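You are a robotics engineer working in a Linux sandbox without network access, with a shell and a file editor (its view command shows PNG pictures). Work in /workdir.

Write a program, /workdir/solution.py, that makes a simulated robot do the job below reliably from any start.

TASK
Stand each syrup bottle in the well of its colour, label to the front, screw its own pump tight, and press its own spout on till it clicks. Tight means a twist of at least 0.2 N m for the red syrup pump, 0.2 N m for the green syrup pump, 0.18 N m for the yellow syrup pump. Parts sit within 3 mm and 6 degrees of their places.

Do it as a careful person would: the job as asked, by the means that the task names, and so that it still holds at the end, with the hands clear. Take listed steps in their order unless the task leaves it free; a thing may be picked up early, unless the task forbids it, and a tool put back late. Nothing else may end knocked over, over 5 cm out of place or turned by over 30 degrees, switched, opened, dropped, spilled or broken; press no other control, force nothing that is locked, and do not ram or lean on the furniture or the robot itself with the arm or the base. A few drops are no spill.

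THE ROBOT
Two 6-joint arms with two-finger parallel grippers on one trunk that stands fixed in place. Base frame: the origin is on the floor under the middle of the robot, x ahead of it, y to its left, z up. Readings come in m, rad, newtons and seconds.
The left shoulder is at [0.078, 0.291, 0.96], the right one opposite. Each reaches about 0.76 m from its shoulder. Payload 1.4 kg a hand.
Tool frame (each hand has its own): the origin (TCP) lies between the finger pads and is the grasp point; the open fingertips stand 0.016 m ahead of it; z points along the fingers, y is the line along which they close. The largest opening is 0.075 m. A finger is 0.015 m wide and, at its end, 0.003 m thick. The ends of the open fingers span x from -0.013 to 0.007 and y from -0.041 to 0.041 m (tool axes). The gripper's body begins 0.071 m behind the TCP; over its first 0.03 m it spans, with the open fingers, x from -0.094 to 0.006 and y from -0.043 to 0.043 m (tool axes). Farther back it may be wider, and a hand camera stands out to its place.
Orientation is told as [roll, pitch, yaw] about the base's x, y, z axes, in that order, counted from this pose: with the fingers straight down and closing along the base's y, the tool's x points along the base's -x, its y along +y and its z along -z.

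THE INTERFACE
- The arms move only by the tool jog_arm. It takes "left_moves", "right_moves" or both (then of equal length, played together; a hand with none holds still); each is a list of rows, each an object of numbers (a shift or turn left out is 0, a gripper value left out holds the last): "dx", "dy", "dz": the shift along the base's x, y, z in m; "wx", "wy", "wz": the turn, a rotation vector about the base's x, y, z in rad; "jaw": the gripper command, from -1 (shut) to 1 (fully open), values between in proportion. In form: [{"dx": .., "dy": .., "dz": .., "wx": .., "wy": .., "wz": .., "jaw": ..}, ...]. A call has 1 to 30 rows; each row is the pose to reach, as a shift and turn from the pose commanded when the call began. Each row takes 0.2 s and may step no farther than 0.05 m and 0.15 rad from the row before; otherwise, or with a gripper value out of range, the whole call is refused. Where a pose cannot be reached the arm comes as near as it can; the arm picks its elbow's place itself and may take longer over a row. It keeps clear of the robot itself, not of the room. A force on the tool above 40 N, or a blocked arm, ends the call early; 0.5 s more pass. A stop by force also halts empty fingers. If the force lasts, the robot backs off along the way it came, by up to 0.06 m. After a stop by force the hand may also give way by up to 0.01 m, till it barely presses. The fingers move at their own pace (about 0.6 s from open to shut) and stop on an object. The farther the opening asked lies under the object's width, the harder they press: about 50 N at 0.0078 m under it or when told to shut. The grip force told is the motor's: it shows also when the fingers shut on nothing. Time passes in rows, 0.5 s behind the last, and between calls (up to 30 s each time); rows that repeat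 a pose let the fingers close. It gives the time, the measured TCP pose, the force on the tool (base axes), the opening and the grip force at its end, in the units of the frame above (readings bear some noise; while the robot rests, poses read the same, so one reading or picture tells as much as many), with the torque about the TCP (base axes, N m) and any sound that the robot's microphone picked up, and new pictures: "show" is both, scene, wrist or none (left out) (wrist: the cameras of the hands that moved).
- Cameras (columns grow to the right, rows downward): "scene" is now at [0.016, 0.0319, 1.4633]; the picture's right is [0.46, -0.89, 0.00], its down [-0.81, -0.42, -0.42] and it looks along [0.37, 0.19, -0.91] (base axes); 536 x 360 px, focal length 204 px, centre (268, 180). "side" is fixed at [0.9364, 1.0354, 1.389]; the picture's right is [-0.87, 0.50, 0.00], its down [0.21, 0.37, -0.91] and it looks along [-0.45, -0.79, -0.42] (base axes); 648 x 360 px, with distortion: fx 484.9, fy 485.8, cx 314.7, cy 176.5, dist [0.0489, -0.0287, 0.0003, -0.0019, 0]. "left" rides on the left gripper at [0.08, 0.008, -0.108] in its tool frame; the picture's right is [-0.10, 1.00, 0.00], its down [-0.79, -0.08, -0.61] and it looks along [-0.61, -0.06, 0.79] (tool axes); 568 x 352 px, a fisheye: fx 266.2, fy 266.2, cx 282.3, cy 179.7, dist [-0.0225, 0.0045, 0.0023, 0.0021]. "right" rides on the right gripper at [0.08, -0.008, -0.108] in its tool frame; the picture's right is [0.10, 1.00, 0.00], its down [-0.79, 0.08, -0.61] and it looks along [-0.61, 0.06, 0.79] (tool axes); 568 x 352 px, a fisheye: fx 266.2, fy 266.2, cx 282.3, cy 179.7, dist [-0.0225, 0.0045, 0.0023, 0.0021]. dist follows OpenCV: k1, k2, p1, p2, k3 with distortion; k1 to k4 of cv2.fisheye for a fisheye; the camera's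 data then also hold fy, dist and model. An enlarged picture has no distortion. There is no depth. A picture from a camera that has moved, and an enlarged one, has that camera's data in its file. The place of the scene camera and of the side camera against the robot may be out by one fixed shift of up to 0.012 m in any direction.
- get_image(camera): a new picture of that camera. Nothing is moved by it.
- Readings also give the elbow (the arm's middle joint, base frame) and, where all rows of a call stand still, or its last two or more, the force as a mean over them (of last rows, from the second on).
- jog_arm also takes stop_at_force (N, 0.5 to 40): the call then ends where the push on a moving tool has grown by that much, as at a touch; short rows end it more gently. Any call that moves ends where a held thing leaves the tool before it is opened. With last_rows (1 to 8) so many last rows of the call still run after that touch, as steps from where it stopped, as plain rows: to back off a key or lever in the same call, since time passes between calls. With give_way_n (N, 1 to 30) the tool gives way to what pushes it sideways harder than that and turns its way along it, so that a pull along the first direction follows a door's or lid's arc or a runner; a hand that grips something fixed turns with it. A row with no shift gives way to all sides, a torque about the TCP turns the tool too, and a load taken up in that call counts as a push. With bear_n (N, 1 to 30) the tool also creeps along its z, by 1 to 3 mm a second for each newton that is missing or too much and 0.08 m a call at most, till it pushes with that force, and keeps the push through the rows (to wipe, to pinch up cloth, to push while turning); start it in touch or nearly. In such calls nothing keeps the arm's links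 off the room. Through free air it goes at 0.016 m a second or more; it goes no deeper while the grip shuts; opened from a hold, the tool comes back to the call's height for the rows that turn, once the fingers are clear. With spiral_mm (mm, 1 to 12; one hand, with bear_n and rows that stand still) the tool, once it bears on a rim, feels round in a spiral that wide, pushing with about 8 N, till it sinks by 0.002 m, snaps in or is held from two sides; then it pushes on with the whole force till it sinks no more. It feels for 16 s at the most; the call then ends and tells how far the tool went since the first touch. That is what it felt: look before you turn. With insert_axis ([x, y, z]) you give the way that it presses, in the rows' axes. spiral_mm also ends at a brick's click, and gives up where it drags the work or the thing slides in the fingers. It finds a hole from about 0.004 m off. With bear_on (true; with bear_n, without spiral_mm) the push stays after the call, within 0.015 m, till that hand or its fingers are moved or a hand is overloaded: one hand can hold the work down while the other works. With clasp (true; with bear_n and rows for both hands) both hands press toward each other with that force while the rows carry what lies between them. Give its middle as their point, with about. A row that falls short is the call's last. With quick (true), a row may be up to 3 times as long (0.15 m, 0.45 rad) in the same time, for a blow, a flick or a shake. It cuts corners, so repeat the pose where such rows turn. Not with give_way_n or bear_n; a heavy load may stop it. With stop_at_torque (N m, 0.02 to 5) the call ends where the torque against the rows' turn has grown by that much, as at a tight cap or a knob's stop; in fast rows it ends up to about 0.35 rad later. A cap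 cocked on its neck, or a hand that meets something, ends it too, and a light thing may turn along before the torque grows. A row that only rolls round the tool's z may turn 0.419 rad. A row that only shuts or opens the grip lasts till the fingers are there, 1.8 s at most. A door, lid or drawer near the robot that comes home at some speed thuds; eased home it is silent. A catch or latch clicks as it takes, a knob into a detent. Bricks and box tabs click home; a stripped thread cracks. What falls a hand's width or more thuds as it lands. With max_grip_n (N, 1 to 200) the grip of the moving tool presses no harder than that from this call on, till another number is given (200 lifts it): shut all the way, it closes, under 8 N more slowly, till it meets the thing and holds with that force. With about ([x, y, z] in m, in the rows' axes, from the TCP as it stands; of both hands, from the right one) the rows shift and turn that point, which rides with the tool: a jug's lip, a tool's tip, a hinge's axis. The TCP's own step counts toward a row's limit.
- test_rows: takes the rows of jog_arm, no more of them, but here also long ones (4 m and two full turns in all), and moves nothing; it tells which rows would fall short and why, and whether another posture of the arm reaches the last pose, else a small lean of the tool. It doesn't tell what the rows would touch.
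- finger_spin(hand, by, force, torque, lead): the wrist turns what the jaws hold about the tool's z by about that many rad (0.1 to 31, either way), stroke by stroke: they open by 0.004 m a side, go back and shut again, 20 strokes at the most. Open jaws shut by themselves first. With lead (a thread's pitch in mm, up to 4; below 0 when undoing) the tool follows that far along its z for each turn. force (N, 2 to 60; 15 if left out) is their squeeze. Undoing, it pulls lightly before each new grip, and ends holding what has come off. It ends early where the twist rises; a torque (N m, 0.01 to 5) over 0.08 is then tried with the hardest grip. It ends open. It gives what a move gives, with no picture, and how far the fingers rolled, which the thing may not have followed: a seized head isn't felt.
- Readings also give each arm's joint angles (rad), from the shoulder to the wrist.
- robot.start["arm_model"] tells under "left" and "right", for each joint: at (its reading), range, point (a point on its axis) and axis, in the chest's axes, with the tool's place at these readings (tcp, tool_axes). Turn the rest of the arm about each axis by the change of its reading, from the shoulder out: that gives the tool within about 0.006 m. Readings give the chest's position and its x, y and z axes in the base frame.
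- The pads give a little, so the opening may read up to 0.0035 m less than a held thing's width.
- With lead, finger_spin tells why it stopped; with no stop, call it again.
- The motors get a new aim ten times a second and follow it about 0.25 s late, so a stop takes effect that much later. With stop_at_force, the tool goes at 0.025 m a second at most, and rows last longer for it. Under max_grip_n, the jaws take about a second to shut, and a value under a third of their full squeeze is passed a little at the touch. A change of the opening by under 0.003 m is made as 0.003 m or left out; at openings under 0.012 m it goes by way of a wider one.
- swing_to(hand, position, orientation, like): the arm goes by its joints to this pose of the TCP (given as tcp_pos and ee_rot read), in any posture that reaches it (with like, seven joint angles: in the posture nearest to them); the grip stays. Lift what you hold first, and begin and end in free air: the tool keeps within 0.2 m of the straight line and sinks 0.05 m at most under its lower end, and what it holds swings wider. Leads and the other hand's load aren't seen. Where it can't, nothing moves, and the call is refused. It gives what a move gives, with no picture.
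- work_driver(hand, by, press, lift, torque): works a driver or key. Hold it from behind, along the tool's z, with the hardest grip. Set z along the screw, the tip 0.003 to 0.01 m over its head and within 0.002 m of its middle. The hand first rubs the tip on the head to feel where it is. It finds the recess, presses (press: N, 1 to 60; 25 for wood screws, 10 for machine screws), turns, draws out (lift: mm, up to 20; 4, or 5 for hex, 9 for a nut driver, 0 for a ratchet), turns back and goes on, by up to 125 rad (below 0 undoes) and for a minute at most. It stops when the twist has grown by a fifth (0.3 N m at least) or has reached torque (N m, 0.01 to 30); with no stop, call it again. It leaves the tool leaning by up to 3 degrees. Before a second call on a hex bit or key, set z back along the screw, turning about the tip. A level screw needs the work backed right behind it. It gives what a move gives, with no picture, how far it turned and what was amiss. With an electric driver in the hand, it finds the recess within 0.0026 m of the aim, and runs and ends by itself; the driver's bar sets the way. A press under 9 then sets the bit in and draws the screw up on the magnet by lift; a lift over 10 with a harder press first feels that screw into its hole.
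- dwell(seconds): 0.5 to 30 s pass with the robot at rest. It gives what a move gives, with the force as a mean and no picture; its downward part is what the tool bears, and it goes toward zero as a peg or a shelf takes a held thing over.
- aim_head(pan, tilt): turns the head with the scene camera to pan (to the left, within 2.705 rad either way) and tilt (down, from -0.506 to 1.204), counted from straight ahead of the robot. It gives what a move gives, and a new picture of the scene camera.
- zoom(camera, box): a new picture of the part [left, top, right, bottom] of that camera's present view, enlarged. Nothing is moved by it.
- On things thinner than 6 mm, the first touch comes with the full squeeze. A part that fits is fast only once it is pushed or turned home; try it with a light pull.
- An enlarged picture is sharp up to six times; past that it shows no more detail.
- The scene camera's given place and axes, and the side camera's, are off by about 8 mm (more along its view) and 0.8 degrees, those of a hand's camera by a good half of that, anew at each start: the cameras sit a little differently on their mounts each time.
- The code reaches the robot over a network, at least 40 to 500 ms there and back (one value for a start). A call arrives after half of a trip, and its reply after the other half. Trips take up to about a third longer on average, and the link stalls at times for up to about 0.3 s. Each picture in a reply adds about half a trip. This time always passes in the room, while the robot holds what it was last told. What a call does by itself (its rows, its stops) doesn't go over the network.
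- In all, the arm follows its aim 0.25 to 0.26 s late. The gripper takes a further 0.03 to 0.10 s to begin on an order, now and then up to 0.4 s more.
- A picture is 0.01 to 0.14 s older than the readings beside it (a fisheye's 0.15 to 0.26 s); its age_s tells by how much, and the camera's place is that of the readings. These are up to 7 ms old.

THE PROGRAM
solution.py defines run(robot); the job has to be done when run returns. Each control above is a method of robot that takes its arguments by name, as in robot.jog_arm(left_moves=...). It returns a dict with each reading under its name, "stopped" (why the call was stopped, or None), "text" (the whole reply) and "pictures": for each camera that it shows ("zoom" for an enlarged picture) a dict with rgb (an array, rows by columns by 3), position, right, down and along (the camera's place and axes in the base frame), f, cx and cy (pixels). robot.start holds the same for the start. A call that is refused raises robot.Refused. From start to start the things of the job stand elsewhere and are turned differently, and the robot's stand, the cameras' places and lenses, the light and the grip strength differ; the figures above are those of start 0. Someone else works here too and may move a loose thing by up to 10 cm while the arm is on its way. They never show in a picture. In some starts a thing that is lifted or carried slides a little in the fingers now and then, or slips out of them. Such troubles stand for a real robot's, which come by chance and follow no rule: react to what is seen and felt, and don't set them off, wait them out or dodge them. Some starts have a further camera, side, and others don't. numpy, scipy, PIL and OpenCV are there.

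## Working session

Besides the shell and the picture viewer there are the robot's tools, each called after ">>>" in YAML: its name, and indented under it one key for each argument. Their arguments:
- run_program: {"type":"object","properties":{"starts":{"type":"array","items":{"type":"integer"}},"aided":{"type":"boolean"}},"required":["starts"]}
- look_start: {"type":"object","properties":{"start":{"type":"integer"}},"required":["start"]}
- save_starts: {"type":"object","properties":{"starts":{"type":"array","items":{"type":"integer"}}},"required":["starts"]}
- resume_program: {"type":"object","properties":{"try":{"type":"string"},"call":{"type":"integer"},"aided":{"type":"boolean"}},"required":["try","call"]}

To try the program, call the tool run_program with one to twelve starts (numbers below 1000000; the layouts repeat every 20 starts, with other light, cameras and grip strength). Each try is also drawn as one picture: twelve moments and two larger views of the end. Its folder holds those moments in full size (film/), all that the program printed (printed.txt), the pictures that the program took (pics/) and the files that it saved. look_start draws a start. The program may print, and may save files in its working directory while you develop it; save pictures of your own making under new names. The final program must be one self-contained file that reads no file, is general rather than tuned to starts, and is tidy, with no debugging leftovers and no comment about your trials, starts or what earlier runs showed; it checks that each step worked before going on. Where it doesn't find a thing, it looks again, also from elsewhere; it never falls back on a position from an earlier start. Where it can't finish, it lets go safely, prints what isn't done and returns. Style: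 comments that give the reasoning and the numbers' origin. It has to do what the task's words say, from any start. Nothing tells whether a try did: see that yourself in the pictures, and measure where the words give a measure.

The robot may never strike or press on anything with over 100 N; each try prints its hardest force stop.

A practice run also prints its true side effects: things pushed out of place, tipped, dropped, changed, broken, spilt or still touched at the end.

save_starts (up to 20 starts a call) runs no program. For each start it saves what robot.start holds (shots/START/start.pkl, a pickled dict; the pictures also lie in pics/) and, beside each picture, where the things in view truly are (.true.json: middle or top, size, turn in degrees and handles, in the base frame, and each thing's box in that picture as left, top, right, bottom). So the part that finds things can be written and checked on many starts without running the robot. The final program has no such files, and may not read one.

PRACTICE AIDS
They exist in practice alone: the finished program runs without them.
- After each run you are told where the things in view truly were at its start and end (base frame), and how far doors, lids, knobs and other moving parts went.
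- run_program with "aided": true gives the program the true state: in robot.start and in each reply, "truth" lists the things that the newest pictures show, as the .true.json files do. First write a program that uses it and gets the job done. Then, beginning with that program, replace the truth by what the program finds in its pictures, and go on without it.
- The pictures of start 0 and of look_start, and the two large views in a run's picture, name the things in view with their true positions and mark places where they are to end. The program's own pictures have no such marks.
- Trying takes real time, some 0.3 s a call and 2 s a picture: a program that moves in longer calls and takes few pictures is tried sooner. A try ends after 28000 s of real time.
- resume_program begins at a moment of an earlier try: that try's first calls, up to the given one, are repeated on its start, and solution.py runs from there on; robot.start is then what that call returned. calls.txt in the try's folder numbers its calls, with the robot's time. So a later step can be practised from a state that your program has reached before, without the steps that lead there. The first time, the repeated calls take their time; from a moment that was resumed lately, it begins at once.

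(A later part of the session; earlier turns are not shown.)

>>> run_program:
  starts: [20,21,22,23,24,25,26,27,28,29,10,13]
  aided: true

```text
start 20: the program ran to its end; ended at 1261 s after 324 calls; force stops 0; side effects: none; picture: runs/044_start20/film.png
truly, at the start (base frame, m): syrup stand middle [0.437, 0.131, 0.749], turned -140.0 degrees; red syrup bottle middle [0.436, 0.424, 0.794], turned -83.0 degrees; green syrup bottle middle [0.531, 0.356, 0.794], turned -83.0 degrees; yellow syrup bottle middle [0.363, 0.334, 0.794], turned -83.0 degrees; red syrup pump middle [0.532, -0.193, 0.807], turned -90.0 degrees; red pump spout middle [0.36, -0.108, 0.745], turned -90.0 degrees; green syrup pump middle [0.362, -0.192, 0.807], turned -90.0 degrees; green pump spout middle [0.473, -0.108, 0.745], turned 173.0 degrees; yellow syrup pump middle [0.447, -0.192, 0.807], turned -90.0 degrees; yellow pump spout middle [0.53, -0.109, 0.745], turned -90.0 degrees; syrup pump tray middle [0.448, -0.15, 0.781], turned -90.0 degrees; syrup bottle tray middle [0.442, 0.384, 0.735], turned -83.0 degrees
truly, at the end (base frame, m): syrup stand middle [0.437, 0.131, 0.749], turned -140.0 degrees; red syrup bottle middle [0.502, 0.185, 0.799], turned -140.0 degrees; green syrup bottle middle [0.429, -0.002, 0.767], turned -130.0 degrees; yellow syrup bottle middle [0.372, 0.076, 0.799], turned -139.0 degrees; red syrup pump middle [0.613, 0.24, 0.746], turned -32.0 degrees; red pump spout middle [0.361, -0.108, 0.745], turned -90.0 degrees; green syrup pump middle [0.363, -0.192, 0.807], turned -90.0 degrees; green pump spout middle [0.473, -0.108, 0.745], turned 173.0 degrees; yellow syrup pump middle [0.448, -0.192, 0.807], turned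 -90.0 degrees; yellow pump spout middle [0.531, -0.109, 0.745], turned -90.0 degrees; syrup pump tray middle [0.448, -0.15, 0.781], turned -90.0 degrees; syrup bar leaflet middle [0.774, 0.134, 0.863], turned -95.0 degrees; syrup bottle tray middle [0.442, 0.384, 0.736], turned -83.0 degrees; striped tea towel middle [0.721, -0.282, 0.753], its own corners [[0.765, -0.164, 0.731], [0.721, -0.301, 0.731], [0.646, -0.362, 0.731], [0.778, -0.278, 0.765]], 20% lying open
the green bottle dropped on purpose
the green bottle is not where it was
the green bottle is not where it was
the green bottle is not where it was
the green bottle is not where it was
the green bottle is not where it was
the green bottle is not where it was
the green bottle is not where it was
the red pump dropped on purpose
the right arm does not reach far enough
the right arm does not reach far enough
the right arm does not reach far enough
the right arm does not reach far enough
the right arm does not reach far enough
the right arm does not reach far enough
the right arm does not reach far enough
the right arm does not reach far enough
the right arm does not reach far enough
the right arm does not reach far enough
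the right arm does not reach far enough
the right arm does not reach far enough
the right arm does not reach far enough
the right arm does not reach far enough
the right arm does not reach far enough
Not in place: the red pump, the green pump, the yellow pump, the green bottle, the red spout, the green spout, the yellow spout

start 21: the program ran to its end; ended at 792 s after 369 calls; force stops 0; side effects: none; picture: runs/044_start21/film.png
truly, at the start (base frame, m): syrup stand middle [0.419, 0.119, 0.749], turned 162.0 degrees; red syrup bottle middle [0.431, 0.446, 0.794], turned -77.0 degrees; green syrup bottle middle [0.532, 0.387, 0.794], turned -77.0 degrees; yellow syrup bottle middle [0.366, 0.349, 0.794], turned -77.0 degrees; red syrup pump middle [0.518, -0.133, 0.807], turned -87.0 degrees; red pump spout middle [0.342, -0.058, 0.745], turned -87.0 degrees; green syrup pump middle [0.349, -0.141, 0.807], turned -87.0 degrees; green pump spout middle [0.427, -0.053, 0.745], turned -87.0 degrees; yellow syrup pump middle [0.433, -0.137, 0.807], turned -87.0 degrees; yellow pump spout middle [0.512, -0.049, 0.745], turned -87.0 degrees; syrup bottle tray middle [0.44, 0.407, 0.735], turned -77.0 degrees; syrup pump tray middle [0.431, -0.095, 0.781], turned -87.0 degrees
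truly, at the end (base frame, m): syrup stand middle [0.419, 0.119, 0.749], turned 162.0 degrees; red syrup bottle middle [0.5, 0.092, 0.799], turned 162.0 degrees; green syrup bottle middle [0.471, 0.267, 0.754], turned -94.0 degrees; yellow syrup bottle middle [0.337, 0.145, 0.799], turned 163.0 degrees; red syrup pump middle [0.412, 0.327, 0.758], turned 141.0 degrees; red pump spout middle [0.342, -0.057, 0.745], turned -87.0 degrees; green syrup pump middle [0.349, -0.141, 0.807], turned -87.0 degrees; green pump spout middle [0.427, -0.053, 0.745], turned -87.0 degrees; yellow syrup pump middle [0.337, 0.145, 0.827], turned -32.0 degrees; yellow pump spout middle [0.511, -0.048, 0.745], turned -87.0 degrees; syrup bottle tray middle [0.441, 0.403, 0.736], turned -78.0 degrees
the green bottle dropped on purpose
no arm can take the green bottle to its place
the yellow bottle has slipped out of the fingers
no arm can take the green bottle to its place
no arm can take the green bottle to its place
no arm can take the green bottle to its place
no arm can take the green bottle to its place
no arm can take the green bottle to its place
no arm can take the green bottle to its place
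the red pump dropped on purpose
the red pump is not where it was
the red pump is not where it was
the red pump is not where it was
the red pump is not where it was
the red pump is not where it was
the red pump is not where it was
the red pump is not where it was
Not in place: the red pump, the green pump, the green bottle, the red spout, the green spout, the yellow spout

start 22: the program ran to its end; ended at 464 s after 244 calls; force stops 0; side effects: none; picture: runs/044_start22/film.png
truly, at the start (base frame, m): syrup stand middle [0.493, 0.066, 0.749], turned -119.0 degrees; red syrup bottle middle [0.478, 0.369, 0.794], turned -101.0 degrees; green syrup bottle middle [0.547, 0.274, 0.794], turned -101.0 degrees; yellow syrup bottle middle [0.38, 0.306, 0.794], turned -101.0 degrees; red syrup pump middle [0.568, -0.222, 0.807], turned -86.0 degrees; red pump spout middle [0.389, -0.152, 0.745], turned -86.0 degrees; green syrup pump middle [0.398, -0.236, 0.807], turned -86.0 degrees; green pump spout middle [0.474, -0.145, 0.745], turned -86.0 degrees; yellow syrup pump middle [0.483, -0.229, 0.807], turned -86.0 degrees; yellow pump spout middle [0.559, -0.139, 0.745], turned -86.0 degrees; syrup bottle tray middle [0.471, 0.329, 0.735], turned -101.0 degrees; syrup pump tray middle [0.48, -0.187, 0.781], turned -86.0 degrees
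truly, at the end (base frame, m): syrup stand middle [0.493, 0.066, 0.749], turned -119.0 degrees; red syrup bottle middle [0.535, 0.14, 0.799], turned -119.0 degrees; green syrup bottle middle [0.46, 0.19, 0.754], turned -66.0 degrees; yellow syrup bottle middle [0.451, -0.008, 0.799], turned -120.0 degrees; red syrup pump middle [0.535, 0.14, 0.827], turned -30.0 degrees; red pump spout middle [0.39, -0.152, 0.745], turned -85.0 degrees; green syrup pump middle [0.399, -0.236, 0.807], turned -85.0 degrees; green pump spout middle [0.474, -0.145, 0.745], turned -85.0 degrees; yellow syrup pump middle [0.451, -0.008, 0.827], turned -59.0 degrees; yellow pump spout middle [0.559, -0.139, 0.745], turned -85.0 degrees; syrup bottle tray middle [0.471, 0.329, 0.736], turned -101.0 degrees
the green bottle dropped on purpose
no arm can take the green bottle to its place
no arm can take the green bottle to its place
no arm can take the green bottle to its place
no arm can take the green bottle to its place
no arm can take the green bottle to its place
no arm can take the green bottle to its place
no arm can take the green bottle to its place
no arm can take the red pump to its place
Not in place: the green pump, the green bottle, the red spout, the green spout, the yellow spout

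start 23: the program ran to its end; ended at 969 s after 375 calls; force stops 0; side effects: syrup pump red is still touched; picture: runs/044_start23/film.png
truly, at the start (base frame, m): syrup stand middle [0.48, 0.014, 0.749], turned -139.0 degrees; red syrup bottle middle [0.493, 0.319, 0.794], turned -87.0 degrees; green syrup bottle middle [0.582, 0.244, 0.794], turned -87.0 degrees; yellow syrup bottle middle [0.412, 0.235, 0.794], turned -87.0 degrees; red syrup pump middle [0.587, -0.269, 0.807], turned -94.0 degrees; red pump spout middle [0.42, -0.173, 0.745], turned -94.0 degrees; green syrup pump middle [0.417, -0.257, 0.807], turned -94.0 degrees; green pump spout middle [0.515, -0.196, 0.745], turned -77.0 degrees; yellow syrup pump middle [0.502, -0.263, 0.807], turned -94.0 degrees; yellow pump spout middle [0.59, -0.185, 0.745], turned -94.0 degrees; syrup bottle tray middle [0.495, 0.279, 0.735], turned -87.0 degrees; syrup pump tray middle [0.505, -0.221, 0.781], turned -94.0 degrees
truly, at the end (base frame, m): syrup stand middle [0.479, 0.014, 0.749], turned -139.0 degrees; red syrup bottle middle [0.322, -0.325, 0.855], turned -119.0 degrees; green syrup bottle middle [0.48, 0.014, 0.799], turned -139.0 degrees; yellow syrup bottle middle [0.415, -0.042, 0.799], turned -139.0 degrees; red syrup pump middle [0.349, -0.326, 0.862], turned -107.0 degrees; red pump spout middle [0.422, -0.173, 0.745], turned -94.0 degrees; green syrup pump middle [0.419, -0.257, 0.807], turned -94.0 degrees; green pump spout middle [0.517, -0.196, 0.745], turned -77.0 degrees; yellow syrup pump middle [0.504, -0.262, 0.807], turned -93.0 degrees; yellow pump spout middle [0.592, -0.184, 0.745], turned -94.0 degrees; syrup pump tray middle [0.507, -0.221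, 0.781], turned -94.0 degrees; striped tea towel middle [0.771, -0.382, 0.753], its own corners [[0.815, -0.264, 0.731], [0.771, -0.401, 0.731], [0.696, -0.462, 0.731], [0.828, -0.378, 0.765]], 20% lying open; syrup bottle tray middle [0.495, 0.279, 0.736], turned -87.0 degrees
the green bottle dropped on purpose
no arm can take the red pump to its place
the red pump has caught on the red bottle
the red pump has met something on its way into the rack
the stand is not where it was
the red pump has met something on its way into the rack
the stand is not where it was
the red pump has met something on its way into the rack
the stand is not where it was
the red pump has met something on its way into the rack
the red pump is not seen in the fingers
the red pump is not seen in the fingers
the red pump is not seen in the fingers
the red pump is not seen in the fingers
the red pump is not seen in the fingers
the red pump is not seen in the fingers
the red pump is not seen in the fingers
the red pump is not seen in the fingers
the red pump is not seen in the fingers
the red pump is not seen in the fingers
the red pump is not seen in the fingers
the red pump is not seen in the fingers
the red pump is not seen in the fingers
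the red pump is not seen in the fingers
the red pump is not seen in the fingers
the red pump is not seen in the fingers
the red pump is not seen in the fingers
the red pump is not seen in the fingers
the red pump is not seen in the fingers
the red pump is not seen in the fingers
the red pump is not seen in the fingers
the red pump is not seen in the fingers
the red pump is not seen in the fingers
the red pump is not seen in the fingers
the red pump is not seen in the fingers
the red pump is not seen in the fingers
the red pump is not seen in the fingers
Not in place: the red pump, the green pump, the yellow pump, the red spout, the green spout, the yellow spout

start 24: the program ran to its end; ended at 971 s after 416 calls; force stops 0; side effects: none; picture: runs/044_start24/film.png
truly, at the start (base frame, m): syrup stand middle [0.518, 0.104, 0.749], turned -93.0 degrees; red syrup bottle middle [0.468, 0.394, 0.794], turned -86.0 degrees; green syrup bottle middle [0.558, 0.32, 0.794], turned -86.0 degrees; yellow syrup bottle middle [0.388, 0.308, 0.794], turned -86.0 degrees; red syrup pump middle [0.57, -0.177, 0.807], turned -90.0 degrees; red pump spout middle [0.397, -0.093, 0.745], turned -90.0 degrees; green syrup pump middle [0.4, -0.177, 0.807], turned -90.0 degrees; green pump spout middle [0.482, -0.093, 0.745], turned -90.0 degrees; yellow syrup pump middle [0.485, -0.177, 0.807], turned -90.0 degrees; yellow pump spout middle [0.567, -0.093, 0.745], turned -90.0 degrees; syrup bottle tray middle [0.47, 0.354, 0.735], turned -86.0 degrees
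truly, at the end (base frame, m): syrup stand middle [0.518, 0.104, 0.749], turned -93.0 degrees; red syrup bottle middle [0.523, 0.189, 0.799], turned -93.0 degrees; green syrup bottle middle [0.518, 0.104, 0.799], turned -93.0 degrees; yellow syrup bottle middle [0.514, 0.019, 0.799], turned -92.0 degrees; red syrup pump middle [0.523, 0.189, 0.827], turned 54.0 degrees; red pump spout middle [0.399, -0.093, 0.745], turned -90.0 degrees; green syrup pump middle [0.518, 0.104, 0.827], turned -48.0 degrees; green pump spout middle [0.484, -0.093, 0.745], turned -90.0 degrees; yellow syrup pump middle [0.514, 0.019, 0.827], turned -63.0 degrees; yellow pump spout middle [0.569, -0.093, 0.745], turned -90.0 degrees; syrup bottle tray middle [0.47, 0.354, 0.736], turned -86.0 degrees
the green bottle dropped on purpose
the red pump dropped on purpose
the stand is not where it was
the stand is not where it was
the stand is not where it was
the stand is not where it was
the stand is not where it was
the stand is not where it was
Not in place: the red spout, the green spout, the yellow spout

start 25: the program ran to its end; ended at 716 s after 355 calls; force stops 0; side effects: none; picture: runs/044_start25/film.png
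truly, at the start (base frame, m): syrup stand middle [0.504, 0.044, 0.749], turned -138.0 degrees; red syrup bottle middle [0.506, 0.338, 0.794], turned -93.0 degrees; green syrup bottle middle [0.587, 0.254, 0.794], turned -93.0 degrees; yellow syrup bottle middle [0.417, 0.262, 0.794], turned -93.0 degrees; red syrup pump middle [0.622, -0.225, 0.807], turned -89.0 degrees; red pump spout middle [0.448, -0.144, 0.745], turned -89.0 degrees; green syrup pump middle [0.452, -0.228, 0.807], turned -89.0 degrees; green pump spout middle [0.546, -0.147, 0.745], turned 170.0 degrees; yellow syrup pump middle [0.537, -0.226, 0.807], turned -89.0 degrees; yellow pump spout middle [0.618, -0.141, 0.745], turned -89.0 degrees; syrup bottle tray middle [0.504, 0.298, 0.735], turned -93.0 degrees
truly, at the end (base frame, m): syrup stand middle [0.504, 0.044, 0.749], turned -138.0 degrees; red syrup bottle middle [0.568, 0.101, 0.799], turned -138.0 degrees; green syrup bottle middle [0.504, 0.044, 0.799], turned -138.0 degrees; yellow syrup bottle middle [0.441, -0.012, 0.799], turned -138.0 degrees; red syrup pump middle [0.568, 0.101, 0.827], turned -179.0 degrees; red pump spout middle [0.449, -0.144, 0.745], turned -89.0 degrees; green syrup pump middle [0.504, 0.044, 0.827], turned -48.0 degrees; green pump spout middle [0.547, -0.147, 0.745], turned 170.0 degrees; yellow syrup pump middle [0.441, -0.012, 0.827], turned -48.0 degrees; yellow pump spout middle [0.619, -0.141, 0.745], turned -89.0 degrees; syrup bottle tray middle [0.504, 0.297, 0.736], turned -92.0 degrees
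the yellow bottle dropped on purpose
the red pump dropped on purpose
Not in place: the red spout, the green spout, the yellow spout

start 26: the program ran to its end; ended at 598 s after 307 calls; force stops 0; side effects: none; picture: runs/044_start26/film.png
truly, at the start (base frame, m): syrup stand middle [0.441, 0.068, 0.749], turned -65.0 degrees; red syrup bottle middle [0.474, 0.365, 0.794], turned -88.0 degrees; green syrup bottle middle [0.563, 0.288, 0.794], turned -88.0 degrees; yellow syrup bottle middle [0.393, 0.281, 0.794], turned -88.0 degrees; red syrup pump middle [0.574, -0.229, 0.807], turned -86.0 degrees; red pump spout middle [0.397, -0.156, 0.745], turned -86.0 degrees; green syrup pump middle [0.405, -0.239, 0.807], turned -86.0 degrees; green pump spout middle [0.482, -0.15, 0.745], turned -86.0 degrees; yellow syrup pump middle [0.49, -0.234, 0.807], turned -86.0 degrees; yellow pump spout middle [0.567, -0.145, 0.745], turned -86.0 degrees; syrup pump tray middle [0.487, -0.192, 0.781], turned -86.0 degrees; syrup bottle tray middle [0.476, 0.325, 0.735], turned -88.0 degrees
truly, at the end (base frame, m): syrup stand middle [0.441, 0.068, 0.749], turned -65.0 degrees; red syrup bottle middle [0.406, 0.145, 0.799], turned -65.0 degrees; green syrup bottle middle [0.442, 0.069, 0.799], turned -65.0 degrees; yellow syrup bottle middle [0.478, -0.009, 0.799], turned -65.0 degrees; red syrup pump middle [0.406, 0.145, 0.827], turned -64.0 degrees; red pump spout middle [0.399, -0.156, 0.745], turned -86.0 degrees; green syrup pump middle [0.442, 0.069, 0.827], turned -50.0 degrees; green pump spout middle [0.483, -0.151, 0.745], turned -86.0 degrees; yellow syrup pump middle [0.478, -0.009, 0.827], turned -51.0 degrees; yellow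 pump spout middle [0.568, -0.145, 0.745], turned -86.0 degrees; syrup bottle tray middle [0.476, 0.325, 0.736], turned -88.0 degrees; syrup pump tray middle [0.488, -0.193, 0.781], turned -86.0 degrees
the green bottle dropped on purpose
no arm can take the red pump to its place
Not in place: the red spout, the green spout, the yellow spout

start 27: the program ran to its end; ended at 570 s after 316 calls; force stops 0; side effects: none; picture: runs/044_start27/film.png
truly, at the start (base frame, m): syrup stand middle [0.481, 0.117, 0.749], turned -67.0 degrees; red syrup bottle middle [0.479, 0.419, 0.794], turned -96.0 degrees; green syrup bottle middle [0.555, 0.331, 0.794], turned -96.0 degrees; yellow syrup bottle middle [0.386, 0.348, 0.794], turned -96.0 degrees; red syrup pump middle [0.577, -0.18, 0.807], turned -90.0 degrees; red pump spout middle [0.404, -0.097, 0.745], turned -90.0 degrees; green syrup pump middle [0.407, -0.181, 0.807], turned -90.0 degrees; green pump spout middle [0.494, -0.097, 0.745], turned 19.0 degrees; yellow syrup pump middle [0.492, -0.18, 0.807], turned -90.0 degrees; yellow pump spout middle [0.574, -0.096, 0.745], turned -90.0 degrees; syrup bottle tray middle [0.475, 0.379, 0.735], turned -96.0 degrees; syrup pump tray middle [0.492, -0.138, 0.781], turned -90.0 degrees
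truly, at the end (base frame, m): syrup stand middle [0.481, 0.117, 0.749], turned -67.0 degrees; red syrup bottle middle [0.447, 0.196, 0.799], turned -67.0 degrees; green syrup bottle middle [0.481, 0.117, 0.799], turned -67.0 degrees; yellow syrup bottle middle [0.514, 0.039, 0.799], turned -67.0 degrees; red syrup pump middle [0.447, 0.196, 0.827], turned -66.0 degrees; red pump spout middle [0.405, -0.097, 0.745], turned -89.0 degrees; green syrup pump middle [0.481, 0.117, 0.827], turned -36.0 degrees; green pump spout middle [0.496, -0.097, 0.745], turned 19.0 degrees; yellow syrup pump middle [0.514, 0.039, 0.827], turned -51.0 degrees; yellow pump spout middle [0.575, -0.095, 0.745], turned -89.0 degrees; syrup bottle tray middle [0.475, 0.379, 0.736], turned -96.0 degrees
the green bottle dropped on purpose
no arm can take the red pump to its place
Not in place: the red spout, the green spout, the yellow spout

start 28: the program ran to its end; ended at 899 s after 409 calls; force stops 0; side effects: none; picture: runs/044_start28/film.png
truly, at the start (base frame, m): syrup stand middle [0.446, 0.067, 0.749], turned 26.0 degrees; red syrup bottle middle [0.495, 0.362, 0.794], turned -85.0 degrees; green syrup bottle middle [0.586, 0.29, 0.794], turned -85.0 degrees; yellow syrup bottle middle [0.417, 0.275, 0.794], turned -85.0 degrees; red syrup pump middle [0.567, -0.211, 0.807], turned -88.0 degrees; red pump spout middle [0.392, -0.133, 0.745], turned -88.0 degrees; green syrup pump middle [0.397, -0.217, 0.807], turned -88.0 degrees; green pump spout middle [0.477, -0.13, 0.745], turned -88.0 degrees; yellow syrup pump middle [0.482, -0.214, 0.807], turned -88.0 degrees; yellow pump spout middle [0.562, -0.127, 0.745], turned -88.0 degrees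; syrup bottle tray middle [0.498, 0.322, 0.735], turned -85.0 degrees; syrup pump tray middle [0.481, -0.172, 0.781], turned -88.0 degrees
truly, at the end (base frame, m): syrup stand middle [0.446, 0.067, 0.749], turned 26.0 degrees; red syrup bottle middle [0.37, 0.03, 0.799], turned 26.0 degrees; green syrup bottle middle [0.447, 0.067, 0.799], turned 26.0 degrees; yellow syrup bottle middle [0.522, 0.104, 0.799], turned 26.0 degrees; red syrup pump middle [0.37, 0.03, 0.827], turned -64.0 degrees; red pump spout middle [0.394, -0.134, 0.745], turned -88.0 degrees; green syrup pump middle [0.447, 0.067, 0.827], turned -48.0 degrees; green pump spout middle [0.479, -0.13, 0.745], turned -88.0 degrees; yellow syrup pump middle [0.522, 0.104, 0.827], turned -110.0 degrees; yellow pump spout middle [0.564, -0.127, 0.745], turned -88.0 degrees; syrup bottle tray middle [0.498, 0.322, 0.736], turned -85.0 degrees
the green bottle dropped on purpose
no arm can take the yellow pump to its place
Not in place: the red spout, the green spout, the yellow spout

start 29: the program ran to its end; ended at 966 s after 438 calls; force stops 0; side effects: none; picture: runs/044_start29/film.png
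truly, at the start (base frame, m): syrup stand middle [0.437, 0.11, 0.749], turned -131.0 degrees; red syrup bottle middle [0.475, 0.425, 0.794], turned -86.0 degrees; green syrup bottle middle [0.566, 0.352, 0.794], turned -86.0 degrees; yellow syrup bottle middle [0.396, 0.338, 0.794], turned -86.0 degrees; red syrup pump middle [0.57, -0.177, 0.807], turned -90.0 degrees; red pump spout middle [0.397, -0.093, 0.745], turned -90.0 degrees; green syrup pump middle [0.4, -0.177, 0.807], turned -90.0 degrees; green pump spout middle [0.476, -0.095, 0.745], turned -128.0 degrees; yellow syrup pump middle [0.485, -0.177, 0.807], turned -90.0 degrees; yellow pump spout middle [0.567, -0.093, 0.745], turned -90.0 degrees; syrup bottle tray middle [0.478, 0.385, 0.735], turned -86.0 degrees; syrup pump tray middle [0.485, -0.135, 0.781], turned -90.0 degrees
truly, at the end (base frame, m): syrup stand middle [0.437, 0.11, 0.749], turned -131.0 degrees; red syrup bottle middle [0.494, 0.175, 0.799], turned -131.0 degrees; green syrup bottle middle [0.438, 0.109, 0.799], turned -131.0 degrees; yellow syrup bottle middle [0.382, 0.046, 0.799], turned -131.0 degrees; red syrup pump middle [0.494, 0.175, 0.827], turned -85.0 degrees; red pump spout middle [0.399, -0.094, 0.745], turned -90.0 degrees; green syrup pump middle [0.438, 0.109, 0.827], turned -56.0 degrees; green pump spout middle [0.478, -0.095, 0.745], turned -127.0 degrees; yellow syrup pump middle [0.382, 0.046, 0.827], turned -41.0 degrees; yellow pump spout middle [0.569, -0.093, 0.745], turned -90.0 degrees; syrup bottle tray middle [0.478, 0.385, 0.736], turned -86.0 degrees
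the yellow bottle dropped on purpose
the yellow bottle has slid to the fingertips, and is put back
no arm can take the red pump to its place
Not in place: the red spout, the green spout, the yellow spout

start 10: the program ran to its end; ended at 1918 s after 667 calls; force stops 0; side effects: syrup pump red on the floor; picture: runs/044_start10/film.png
truly, at the start (base frame, m): syrup stand middle [0.445, 0.164, 0.749], turned -87.0 degrees; red syrup bottle middle [0.423, 0.465, 0.794], turned -97.0 degrees; green syrup bottle middle [0.497, 0.375, 0.794], turned -97.0 degrees; yellow syrup bottle middle [0.329, 0.396, 0.794], turned -97.0 degrees; red syrup pump middle [0.527, -0.135, 0.807], turned -93.0 degrees; red pump spout middle [0.358, -0.043, 0.745], turned -93.0 degrees; green syrup pump middle [0.357, -0.127, 0.807], turned -93.0 degrees; green pump spout middle [0.443, -0.047, 0.745], turned -93.0 degrees; yellow syrup pump middle [0.442, -0.131, 0.807], turned -93.0 degrees; yellow pump spout middle [0.528, -0.051, 0.745], turned -93.0 degrees; syrup bottle tray middle [0.418, 0.425, 0.735], turned -97.0 degrees; syrup pump tray middle [0.444, -0.089, 0.781], turned -93.0 degrees
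truly, at the end (base frame, m): syrup stand middle [0.445, 0.164, 0.749], turned -87.0 degrees; red syrup bottle middle [0.441, 0.248, 0.799], turned -88.0 degrees; green syrup bottle middle [0.446, 0.163, 0.799], turned -87.0 degrees; yellow syrup bottle middle [0.449, 0.078, 0.799], turned -87.0 degrees; red syrup pump middle [0.198, 0.479, 0.016], turned -85.0 degrees; red pump spout middle [0.359, -0.044, 0.745], turned -92.0 degrees; green syrup pump middle [0.446, 0.163, 0.827], turned -117.0 degrees; green pump spout middle [0.444, -0.047, 0.745], turned -92.0 degrees; yellow syrup pump middle [0.449, 0.078, 0.827], turned -43.0 degrees; yellow pump spout middle [0.528, -0.051, 0.745], turned -92.0 degrees; syrup bottle tray middle [0.418, 0.425, 0.736], turned -97.0 degrees
the yellow bottle dropped on purpose
the red pump dropped on purpose
the red pump is not to be seen
the red pump is not to be seen
the red pump is not to be seen
the red pump is not to be seen
the red pump is not to be seen
the red pump is not to be seen
the red pump is not to be seen
Not in place: the red pump, the red spout, the green spout, the yellow spout

start 13: the program ran to its end; ended at 674 s after 345 calls; force stops 0; side effects: none; picture: runs/044_start13/film.png
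truly, at the start (base frame, m): syrup stand middle [0.476, 0.057, 0.749], turned -150.0 degrees; red syrup bottle middle [0.487, 0.363, 0.794], turned -104.0 degrees; green syrup bottle middle [0.551, 0.265, 0.794], turned -104.0 degrees; yellow syrup bottle middle [0.386, 0.305, 0.794], turned -104.0 degrees; red syrup pump middle [0.573, -0.227, 0.807], turned -95.0 degrees; red pump spout middle [0.408, -0.128, 0.745], turned -95.0 degrees; green syrup pump middle [0.404, -0.212, 0.807], turned -95.0 degrees; green pump spout middle [0.493, -0.135, 0.745], turned -95.0 degrees; yellow syrup pump middle [0.488, -0.219, 0.807], turned -95.0 degrees; yellow pump spout middle [0.578, -0.143, 0.745], turned -95.0 degrees; syrup bottle tray middle [0.478, 0.324, 0.735], turned -104.0 degrees; syrup pump tray middle [0.492, -0.177, 0.781], turned -95.0 degrees
truly, at the end (base frame, m): syrup stand middle [0.476, 0.057, 0.749], turned -150.0 degrees; red syrup bottle middle [0.55, 0.1, 0.799], turned -150.0 degrees; green syrup bottle middle [0.476, 0.056, 0.799], turned -150.0 degrees; yellow syrup bottle middle [0.402, 0.015, 0.799], turned -150.0 degrees; red syrup pump middle [0.55, 0.1, 0.827], turned -58.0 degrees; red pump spout middle [0.409, -0.128, 0.745], turned -95.0 degrees; green syrup pump middle [0.476, 0.056, 0.827], turned -46.0 degrees; green pump spout middle [0.494, -0.136, 0.745], turned -95.0 degrees; yellow syrup pump middle [0.402, 0.015, 0.827], turned -45.0 degrees; yellow pump spout middle [0.579, -0.143, 0.745], turned -95.0 degrees; syrup bottle tray middle [0.478, 0.324, 0.735], turned -104.0 degrees
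the yellow bottle dropped on purpose
no arm can take the red pump to its place
the green pump has slipped out of the fingers
Not in place: the red spout, the green spout, the yellow spout
```

```bash
cd /workdir; cat dev/seg.sh; grep -E "^(STEP|SAID|DROP|SLID|OFF|MOVED)" runs/044_start23/log.txt | awk '/STEP take.*red pump/{f=1} f' | head -60 | cut -c1-170
```

```text
#!/bin/bash
# seg.sh RUN from to : the log between two call numbers
python3 - "$@" <<'P'
import sys,re,glob
run,a,b=sys.argv[1],int(sys.argv[2]),int(sys.argv[3]); n=0
for l in open(glob.glob(f'/workdir/runs/{run}*/log.txt')[0]):
    m=re.search(r'#(\d+)',l)
    if m: n=int(m.group(1))
    if a<=n<=b and not (' track ' in l or ' seek ' in l):
        if len(sys.argv)<5: l=re.sub(r' at \[[^]]*\]','',l); l=re.sub(r' T \[[^]]*\]','',l)
        l=re.sub(r' +',' ',l.rstrip()); l=re.sub(r' \d\.\d\ds$','',l); print(l[:210])
P
STEP take #155 the red pump [ 590.5  -271.98  833.  ] right az 26 tilt 40
STEP into_hole #173 the red pump to the red bottle [545.98  63.66 853.  ] right az 25 tilt 40
OFF the red pump [-2.65  0.61 65.42] [ 3.64 -4.62  0.78] F [-1.6 -0.9  0.2]
OFF the red pump [ 0.54  1.3  36.59] [ 0.43 -0.6   0.78] F [-1.7 -1.8 -1. ]
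OFF the red pump [-2.11 -1.45 18.8 ] [-0.94  0.49  0.74] F [ 0.8  0.  -0.9]
OFF the red pump [-1.11 -1.37 12.32] [-1.03  0.44  0.51] F [-2.1 -2.4 -0.5]
OFF the red pump [ 0.08 -0.69  8.89] [-1.16  0.5   0.37] F [-1.8 -2.1 -1. ]
OFF the red pump [4.99 2.05 5.67] [0.01 0.09 1.01] F [-2.1 -1.3 -1.1]
OFF the red pump [-0.18 -1.5  14.02] [-0.52  0.22  0.08] F [2.3 1.7 1.1]
OFF the red pump [ 0.56 -0.18 16.3 ] [-0.36  0.2   0.01] F [-1.1 -1.3 -1.6]
OFF the red pump [-1.81 -1.72  9.31] [-0.86  0.51  0.07] F [1.  0.3 0.2]
OFF the red pump [4.26 3.79 6.86] [ 0.16 -1.2  -0.66] F [-1.3 -2.3  4.6]
MOVED #209 red syrup bottle [-3. -2. 11.] [0.544, 0.069, 0.811] 1
OFF the red pump [-0.29  1.39  6.42] [-0.6   0.01 -0.02] F [ 0.3  0.2 -1.8]
MOVED #212 red syrup bottle [0. 0. 7.] [0.544, 0.069, 0.819] 1
OFF the red pump [ 0.68  1.05 19.7 ] [-0.6   0.25 -1.57] F [ 0.3  1.2 -2.1]
MOVED #215 red syrup bottle [ 1.  0. -8.] [0.545, 0.069, 0.811] 1
OFF the red pump [-0.59  1.16  6.05] [-0.4   0.09  0.22] F [ 3.8  4.4 -1.6]
MOVED #218 red syrup bottle [  0.  -1. -11.] [0.545, 0.068, 0.8] 1
OFF the red pump [0.24 0.91 4.24] [-0.04  0.33 -0.09] F [-1.1 -0.2 -1.2]
MOVED #221 red syrup bottle [ 0.  0. 13.] [0.545, 0.068, 0.813] 1
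OFF the red pump [-0.84  0.63  7.08] [-0.09  0.1   0.41] F [ 1.6  1.2 -2.1]
MOVED #224 red syrup bottle [0. 0. 8.] [0.545, 0.068, 0.821] 1
OFF the red pump [ 0.41 -0.46 22.27] [-0.13 -0.06 -1.48] F [-0.4 -0.5 -2.6]
MOVED #227 red syrup bottle [ -1.   0. -12.] [0.544, 0.068, 0.81] 1
OFF the red pump [-1.14  0.1   5.75] [ 0.08 -0.09  0.5 ] F [ 2.3  2.3 -0.6]
MOVED #230 red syrup bottle [ 0.  0. -8.] [0.544, 0.068, 0.802] 1
OFF the red pump [-0.55  0.08  4.36] [ 0.22 -0.03  0.41] F [-0.2  0.6  0.2]
MOVED #233 red syrup bottle [ 1.  0. 18.] [0.545, 0.068, 0.82] 1
OFF the red pump [ 0.62 -0.77 20.86] [ 0.06 -0.02 -1.49] F [-1.  -0.9 -0.4]
SAID the red pump has caught on the red bottle
MOVED #236 red syrup bottle [-3. -3. 13.] [0.542, 0.065, 0.833] 1
MOVED #238 red syrup bottle [-4. -4. 39.] [0.538, 0.061, 0.872] 5
MOVED #240 red syrup bottle [-2. -3. 40.] [0.536, 0.059, 0.912] 9
STEP into_hole #240 the red pump to the rack [ 590.5  -271.98  833.  ] right az 26 tilt 40
MOVED #241 red syrup bottle [ -95. -397.  -51.] [0.441, -0.338, 0.861] 4
MOVED #243 red syrup bottle [91. 44. 32.] [0.532, -0.294, 0.893] 1
MOVED #245 red syrup bottle [53. 28.  3.] [0.585, -0.266, 0.896] 1
MOVED #246 red syrup bottle [ 8.  2. -3.] [0.593, -0.264, 0.893] 1
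MOVED #251 red syrup bottle [14.  2.  1.] [0.611, -0.26, 0.894] 3
SAID the red pump has met something on its way into the rack
MOVED #252 red syrup bottle [-38. -10.   3.] [0.573, -0.27, 0.897] 12
STEP into_hole #252 the red pump to the red bottle [545.98  63.66 853.  ] right az 25 tilt 40
MOVED #253 red syrup bottle [-219.  242.   16.] [0.354, -0.028, 0.913] 3
SLID #254 the red pump [-0.29 -0.33  0.22] [-4.87 10.32  0.  ]
SAID the stand is not where it was
MOVED #255 red syrup bottle [  24. -293.  -87.] [0.378, -0.321, 0.826] 2
STEP into_hole #258 the red pump to the rack [ 590.5  -271.98  833.  ] right az -34 tilt 51
MOVED #259 red syrup bottle [101. 136.  17.] [0.479, -0.185, 0.843] 4
MOVED #261 red syrup bottle [ 50. -33.  34.] [0.529, -0.218, 0.877] 2
MOVED #263 red syrup bottle [ 53. -53.  18.] [0.582, -0.271, 0.895] 1
MOVED #264 red syrup bottle [10.  0. -2.] [0.592, -0.271, 0.893] 0
MOVED #269 red syrup bottle [12. -3.  0.] [0.606, -0.275, 0.893] 1
SAID the red pump has met something on its way into the rack
MOVED #270 red syrup bottle [-28.  13.   3.] [0.578, -0.262, 0.896] 9
STEP into_hole #270 the red pump to the red bottle [546.07  63.69 853.  ] right az 10 tilt 51
MOVED #271 red syrup bottle [-233.  282.  -44.] [0.345, 0.02, 0.852] 7
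SAID the stand is not where it was
MOVED #273 red syrup bottle [  19. -344.  -26.] [0.364, -0.324, 0.826] 14
STEP into_hole #276 the red pump to the rack [ 590.5  -271.98  833.  ] right az 56 tilt 55
```

```bash
cd /workdir; dev/seg.sh 044_start23 188 222 | cut -c1-190; cat dev/fv.py
```

```text
 #188 t452 r n7 to [ 2.11 1.45 -5.8 ] [0. 0. 0.] w32.8 F [-2.1, -2.4, -0.5]
 fit232 #189 check_ f384 score 0.75 shown 0.70 m 0.80 d [ 0.45 0.31 -0.16] [ 0. -0.06 -0. ]
 fit233 #189 look the stand f384 score 1.00 shown 0.43 m 0.75 d [2.4 0.31 0.17] [-0.19 0.2 1.31]
 fit234 #190 check_ f539 score 0.73 shown 0.72 m 0.76 d [-0.47 -0.29 0.17] [-0.06 0.02 0. ]
 fit235 #190 look the red bottle f539 score 0.75 shown 0.71 m 0.69 d [-0.48 0.38 -0.03] [ 0. -0.17 -1.13]
OFF the red pump [-1.11 -1.37 12.32] [-1.03 0.44 0.51] F [-2.1 -2.4 -0.5]
 #191 t457 r n6 to [ 1.11 1.37 -3.82] [0. 0. 0.] w32.8 F [-1.8, -2.1, -1.0]
 fit236 #192 check_ f384 score 0.75 shown 0.70 m 0.76 d [ 0.36 0.23 -0.12] [-0. -0.05 0. ]
 fit237 #192 look the stand f384 score 1.00 shown 0.41 m 0.76 d [ 2.03 -0.64 -0.28] [0.07 0.17 1.16]
 fit238 #193 check_ f538 score 0.72 shown 0.71 m 0.75 d [-0.58 -0.38 0.21] [-0.02 0.03 0. ]
 fit239 #193 look the red bottle f538 score 0.73 shown 0.63 m 0.65 d [-0.38 0.54 -0.01] [ 0. -0.13 -1.02]
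OFF the red pump [ 0.08 -0.69 8.89] [-1.16 0.5 0.37] F [-1.8 -2.1 -1. ]
 #194 t462 r n17 to [ -0.04 0.34 -13. ] [0. 0. 0.] {'stop_at_force': 8} w32.8 F [-2.1, -1.3, -1.1] stopped in row 12 (right hand): the force on the tool changed by as much as was asked; the 
 fit240 #195 check_ f380 score 0.74 shown 0.71 m 0.78 d [ 0.54 0.38 -0.2 ] [ 0. 0.01 -0. ]
 fit241 #195 look the stand f380 score 1.00 shown 0.41 m 0.74 d [ 0.59 -1.23 1.18] [ 0.03 -0.76 1.04]
 fit242 #196 check_ f537 score 0.73 shown 0.72 m 0.77 d [-0.34 -0.26 0.12] [-0.01 0.02 0. ]
 fit243 #196 look the red bottle f537 score 0.69 shown 0.61 m 0.64 d [-0.06 0.38 0.33] [ 0. 0.07 -1.62]
OFF the red pump [4.99 2.05 5.67] [0.01 0.09 1.01] F [-2.1 -1.3 -1.1]
 #197 t467 r n8 to [-4.09 -2.25 13.71] [ 0.09 -0.12 -1. ] w32.8 F [2.3, 1.7, 1.1]
 fit244 #198 check_ f389 score 0.74 shown 0.70 m 0.77 d [0.12 0.09 0.03] [ 0.02 -0.04 0. ]
 fit245 #198 look the stand f389 score 1.00 shown 0.43 m 0.75 d [1.09 0.17 0.32] [0.02 0.63 1.86]
 fit246 #199 check_ f538 score 0.78 shown 0.71 m 0.78 d [-0.33 -0.23 0.11] [-0.04 -0.08 0. ]
 fit247 #199 look the red bottle f538 score 0.79 shown 0.75 m 0.67 d [-0.38 0.38 -0.14] [ 0. -0.15 -1.51]
OFF the red pump [-0.18 -1.5 14.02] [-0.52 0.22 0.08] F [2.3 1.7 1.1]
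 #200 t471 r n4 to [ 0.18 1.5 -1.02] [0. 0. 0.] w32.8 F [-1.1, -1.3, -1.6]
 fit248 #201 check_ f386 score 0.77 shown 0.71 m 0.80 d [ 0.56 0.39 -0.27] [ 0.03 0.07 -0. ]
 fit249 #201 look the stand f386 score 1.00 shown 0.44 m 0.74 d [ 2.62 -0.06 -0.55] [-0.05 0.13 1.61]
 fit250 #202 check_ f538 score 0.76 shown 0.72 m 0.79 d [-0.25 -0.19 0.08] [ 0.02 0.13 -0. ]
 fit251 #202 look the red bottle f538 score 0.82 shown 0.81 m 0.63 d [-0.36 0.24 -0.04] [-0. -0.07 -1.53]
OFF the red pump [ 0.56 -0.18 16.3 ] [-0.36 0.2 0.01] F [-1.1 -1.3 -1.6]
 #203 t476 r n7 to [-0.56 0.18 -7.8 ] [0. 0. 0.] w32.8 F [1.0, 0.3, 0.2]
 fit252 #204 check_ f385 score 0.73 shown 0.70 m 0.79 d [ 0.26 0.2 -0.07] [-0.05 -0.06 0. ]
 fit253 #204 look the stand f385 score 1.00 shown 0.42 m 0.79 d [ 2.68 -0.29 -0.5 ] [-0.01 0.22 1.4 ]
 fit254 #205 check_ f538 score 0.73 shown 0.72 m 0.76 d [-0.4 -0.27 0.14] [ 0.02 0.02 -0. ]
 fit255 #205 look the red bottle f538 score 0.77 shown 0.62 m 0.68 d [-0.3 0.29 0.1 ] [-0. -0.07 -1.49]
OFF the red pump [-1.81 -1.72 9.31] [-0.86 0.51 0.07] F [1. 0.3 0.2]
 #206 t483 r n17 to [ 0.9 0.86 -13. ] [0. 0. 0.] {'stop_at_force': 8} w32.8 F [-1.3, -2.3, 4.6]
 fit256 #207 check_ f380 score 0.76 shown 0.70 m 0.79 d [ 0.32 0.21 -0.11] [-0.08 -0.11 0. ]
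 fit257 #207 look the stand f380 score 1.00 shown 0.43 m 0.74 d [ 2.83 -0.97 -1.41] [-0.19 0. 1.47]
 fit258 #208 check_ f539 score 0.80 shown 0.72 m 0.79 d [-0.36 -0.28 0.13] [ 0. -0.01 -0. ]
 fit259 #208 look the red bottle f539 score 0.50 shown 0.60 m 0.43 d [-0.29 0.04 -0.66] [ 0. 0. -0.92]
OFF the red pump [4.26 3.79 6.86] [ 0.16 -1.2 -0.66] F [-1.3 -2.3 4.6]
MOVED #209 red syrup bottle [-3. -2. 11.] [0.544, 0.069, 0.811] 1
 #209 t488 r n11 to [-0.37 -2.31 22.21] [0.58 0.24 0.56] w32.8 F [0.3, 0.2, -1.8]
 fit260 #210 check_ f380 score 0.72 shown 0.70 m 0.78 d [ 0.29 0.26 -0. ] [-0.06 0.08 0. ]
 fit261 #210 look the stand f380 score 1.00 shown 0.43 m 0.70 d [3.9 0.71 3.65] [0.26 0.21 0.72]
 fit262 #211 check_ f538 score 0.76 shown 0.72 m 0.79 d [-0.32 -0.27 0.1 ] [-0.14 0.16 -0. ]
 fit263 #211 look the red bottle f538 score 0.57 shown 0.61 m 0.49 d [0.99 0.34 6.21] [ 0.02 -0.1 -1.49]
OFF the red pump [-0.29 1.39 6.42] [-0.6 0.01 -0.02] F [ 0.3 0.2 -1.8]
MOVED #212 red syrup bottle [0. 0. 7.] [0.544, 0.069, 0.819] 1
 #212 t493 r n7 to [ 0.29 -1.39 6.58] [0. 0. 0.] w32.8 F [0.3, 1.2, -2.1]
 fit264 #213 check_ f388 score 0.73 shown 0.71 m 0.79 d [ 0.67 0.53 -0.32] [-0.01 0.13 0. ]
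 fit265 #213 look the stand f388 score 1.00 shown 0.45 m 0.65 d [ 1.49 -0.41 -6.25] [0.05 0.07 1.53]
 fit266 #214 check_ f539 score 0.76 shown 0.71 m 0.80 d [-0.39 -0.29 0.14] [ 0.04 0.13 -0. ]
 fit267 #214 look the red bottle f539 score 0.35 shown 0.82 m 0.23 d [-0.35 0.43 2.12] [-0.01 0.02 -0.82]
OFF the red pump [ 0.68 1.05 19.7 ] [-0.6 0.25 -1.57] F [ 0.3 1.2 -2.1]
MOVED #215 red syrup bottle [ 1. 0. -8.] [0.545, 0.069, 0.811] 1
 #215 t498 r n9 to [ -0.68 -1.05 -11.2 ] [0. 0. 0.] w32.8 F [3.8, 4.4, -1.6]
 fit268 #216 check_ f384 score 0.75 shown 0.72 m 0.79 d [ 0.27 0.18 -0.06] [-0.02 -0.03 0. ]
 fit269 #216 look the stand f384 score 1.00 shown 0.43 m 0.73 d [ 0.05 -0.08 -0.26] [-0.13 0.01 -0.06]
 fit270 #217 check_ f538 score 0.76 shown 0.73 m 0.78 d [-0.39 -0.31 0.12] [-0. -0.07 -0. ]
 fit271 #217 look the red bottle f538 score 0.62 shown 0.61 m 0.53 d [1.39 0.18 5.9 ] [ 0.01 -0.09 -1.75]
OFF the red pump [-0.59 1.16 6.05] [-0.4 0.09 0.22] F [ 3.8 4.4 -1.6]
MOVED #218 red syrup bottle [ 0. -1. -11.] [0.545, 0.068, 0.8] 1
 #218 t504 r n17 to [ 0.3 -0.58 -13. ] [0. 0. 0.] {'stop_at_force': 8} w32.8 F [-1.1, -0.2, -1.2]
 fit272 #219 check_ f380 score 0.74 shown 0.71 m 0.79 d [ 0.44 0.38 -0.19] [-0.01 -0.03 0. ]
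 fit273 #219 look the stand f380 score 1.00 shown 0.42 m 0.76 d [ 0.74 -0.48 -6.84] [ 0.03 -0.05 1.74]
 fit274 #220 check_ f538 score 0.74 shown 0.73 m 0.78 d [-0.22 -0.2 0.07] [ 0.06 0.1 -0. ]
 fit275 #220 look the red bottle f538 score 0.60 shown 0.60 m 0.50 d [ 1.49 -0.13 -3.46] [-0.02 -0.18 -1.44]
OFF the red pump [0.24 0.91 4.24] [-0.04 0.33 -0.09] F [-1.1 -0.2 -1.2]
MOVED #221 red syrup bottle [ 0. 0. 13.] [0.545, 0.068, 0.813] 1
 #221 t510 r n10 to [ 0.91 0.23 19.04] [ 0.38 -0.49 -0.18] w32.8 F [1.6, 1.2, -2.1]
 fit276 #222 check_ f389 score 0.73 shown 0.71 m 0.79 d [ 0.33 0.25 -0.12] [-0.01 -0.03 -0. ]
 fit277 #222 look the stand f389 score 1.00 shown 0.43 m 0.70 d [0.64 0.51 4.89] [0.04 0.28 1.42]
# fv.py RUN fit indices... : draws the fits
from lib import *
import sys,os
def load(run):
    f=open(glob.glob(f'/workdir/runs/{run}*/fits.pkl')[0],'rb'); F=[];P={}
    while True:
        try: x=pickle.load(f)
        except Exception: return F,P
        if x[0]=='pic': P[x[1]]=x[2]
        elif x[0]=='fit': F.append(x[1])
        else: return x
def view_of(F,P,i):
    n,name,sh,E,free,tries,f,op=F[i]; p=dict(P[n]); p['rgb']=cv2.imdecode(p['rgb'],1); v=View(p)
    v.open=cv2.imdecode(op,0) if bytes(op[1:4])==b'PNG' else np.unpackbits(op)[:v.open.size].reshape(v.open.shape)
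    return v,name,[Piece(np.float64(x[0]),*x[1:]) for x in sh],E,free,tries,Fit(*(tuple(f)+(0,))[:4])
if __name__=='__main__':
    F,P=load(sys.argv[1]); ims=[]; a=sys.argv[2:]; idx=[]
    for x in a: idx+=list(range(int(x.split('-')[0]),int(x.split('-')[-1])+1))
    for i in idx:
        if i>=len(F): break
        v,name,sh,E,free,tries,f=view_of(F,P,i)
        ims.append(draw(v,[(sh,f.pose if f.pose is not None else E)],f'{i} {name} {f.score:.2f}'))
    n=len(ims); grid(ims,min(n,3) if n<=6 else 4,1 if n<=3 else 0.8 if n<=6 else 0.62)
```

```bash
cd /workdir/dev; python3 fv.py 044_start23 243 257 259 273 275 271; cd ..; for r in runs/039_* runs/044_*; do awk '/^STEP/{if(s)print s; s=""; on=($2=="into_hole" && $0~/bottle \[/)} on&&/^OFF/{n++; o=$0; sub(/OFF the [a-z]* pump /,"",o); sub(/\] \[.*/,"]",o); s=o" n"n} /^STEP/{n=0} END{if(s)print s}' $r/log.txt | tr '\n' ' '; echo $r; done | tr -s ' ' | cut -c1-170
```

```text
[ 0.71 0.91 -0.32] n6 [ 1.26 1.43 -0.56] n7 [ 0.75 0.47 -0.25] n6 runs/039_start101
[ 0.11 -0.28 -0.13] n14 [ 0.15 -0.4 0.21] n6 [-0.36 -0.28 2.31] n7 runs/039_start103
[ 1.29 -0.53 -0.31] n6 [ 0.31 -0.03 0.17] n6 [ 1.24 -0.17 -0.15] n7 runs/039_start104
[ 0.58 0.15 -0.22] n6 [1.68 0.73 0.83] n7 [ 1.44 3.09 -0.01] n6 runs/039_start105
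[ 0.41 0.63 -0.42] n6 [ 0.36 0.56 -0.3 ] n6 [ 0.36 0.26 -0.12] n6 runs/039_start107
[ 0.89 1.36 -0.78] n6 [3.63 3.15 2.52] n6 [0.59 0.16 2.21] n7 runs/039_start108
[-0.07 -0.26 0.59] n6 [ 0.81 -0.35 1.8 ] n7 [ 0.45 -0.5 -0.25] n6 runs/039_start109
[ 0.29 0.6 -0.21] n6 [ 0.56 -0.19 -0.13] n6 runs/039_start114
[ 1.05 0.57 -0.55] n6 [ 0.75 -0.12 0.42] n11 [ 1.34 0.66 -0.47] n7 runs/039_start115
[ 0.75 1.37 -0.88] n6 [0.2 0.16 0.19] n6 [1.53 0.32 1.03] n7 runs/039_start117
[1.09 0.75 2.57] n6 [ 1.37 1.11 -0.21] n6 [0.16 0.01 0.58] n6 runs/039_start118
[2.39 1.85 0.23] n6 [1.58 0.23 1.54] n6 [ 1.33 -0.94 -0.29] n6 runs/039_start119
[ 0.25 -0.03 -0.04] n6 [ 0.23 -0.36 0.04] n10 runs/044_start10
[0.44 0.02 2.08] n10 [1.77 1.25 0.59] n7 [1.89 1.19 1.39] n7 runs/044_start13
runs/044_start20
[ 0.12 -0.02 1.58] n7 runs/044_start21
[2.05 2.27 0.25] n6 [ 0.8 -0.01 -0.79] n7 runs/044_start22
[ 0.62 -0.77 20.86] n19 runs/044_start23
[0.1 0.68 3.06] n14 [ 1.13 0.85 -0.57] n6 [ 0.42 -0.6 -0.29] n6 runs/044_start24
[-0.04 -0.31 -0.19] n6 [-0.71 -0.9 0.06] n6 [1.27 0.14 1.56] n7 runs/044_start25
[ 0.41 0.49 -0.39] n6 [ 0.52 0.34 -0.4 ] n7 [ 0.07 -0.15 -0.01] n6 runs/044_start26
[ 0.19 0.29 -0.23] n6 [ 0.57 1.11 -0.73] n6 [ 0.81 0.6 -0.6 ] n7 runs/044_start27
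[1.23 1.51 2.77] n10 [0.47 0.08 0.07] n6 [-0.26 -0.26 0.08] n6 runs/044_start28
[1.67 1.41 2.38] n6 [2.03 3.33 1.01] n10 [1.47 0.54 1.37] n7 runs/044_start29
```

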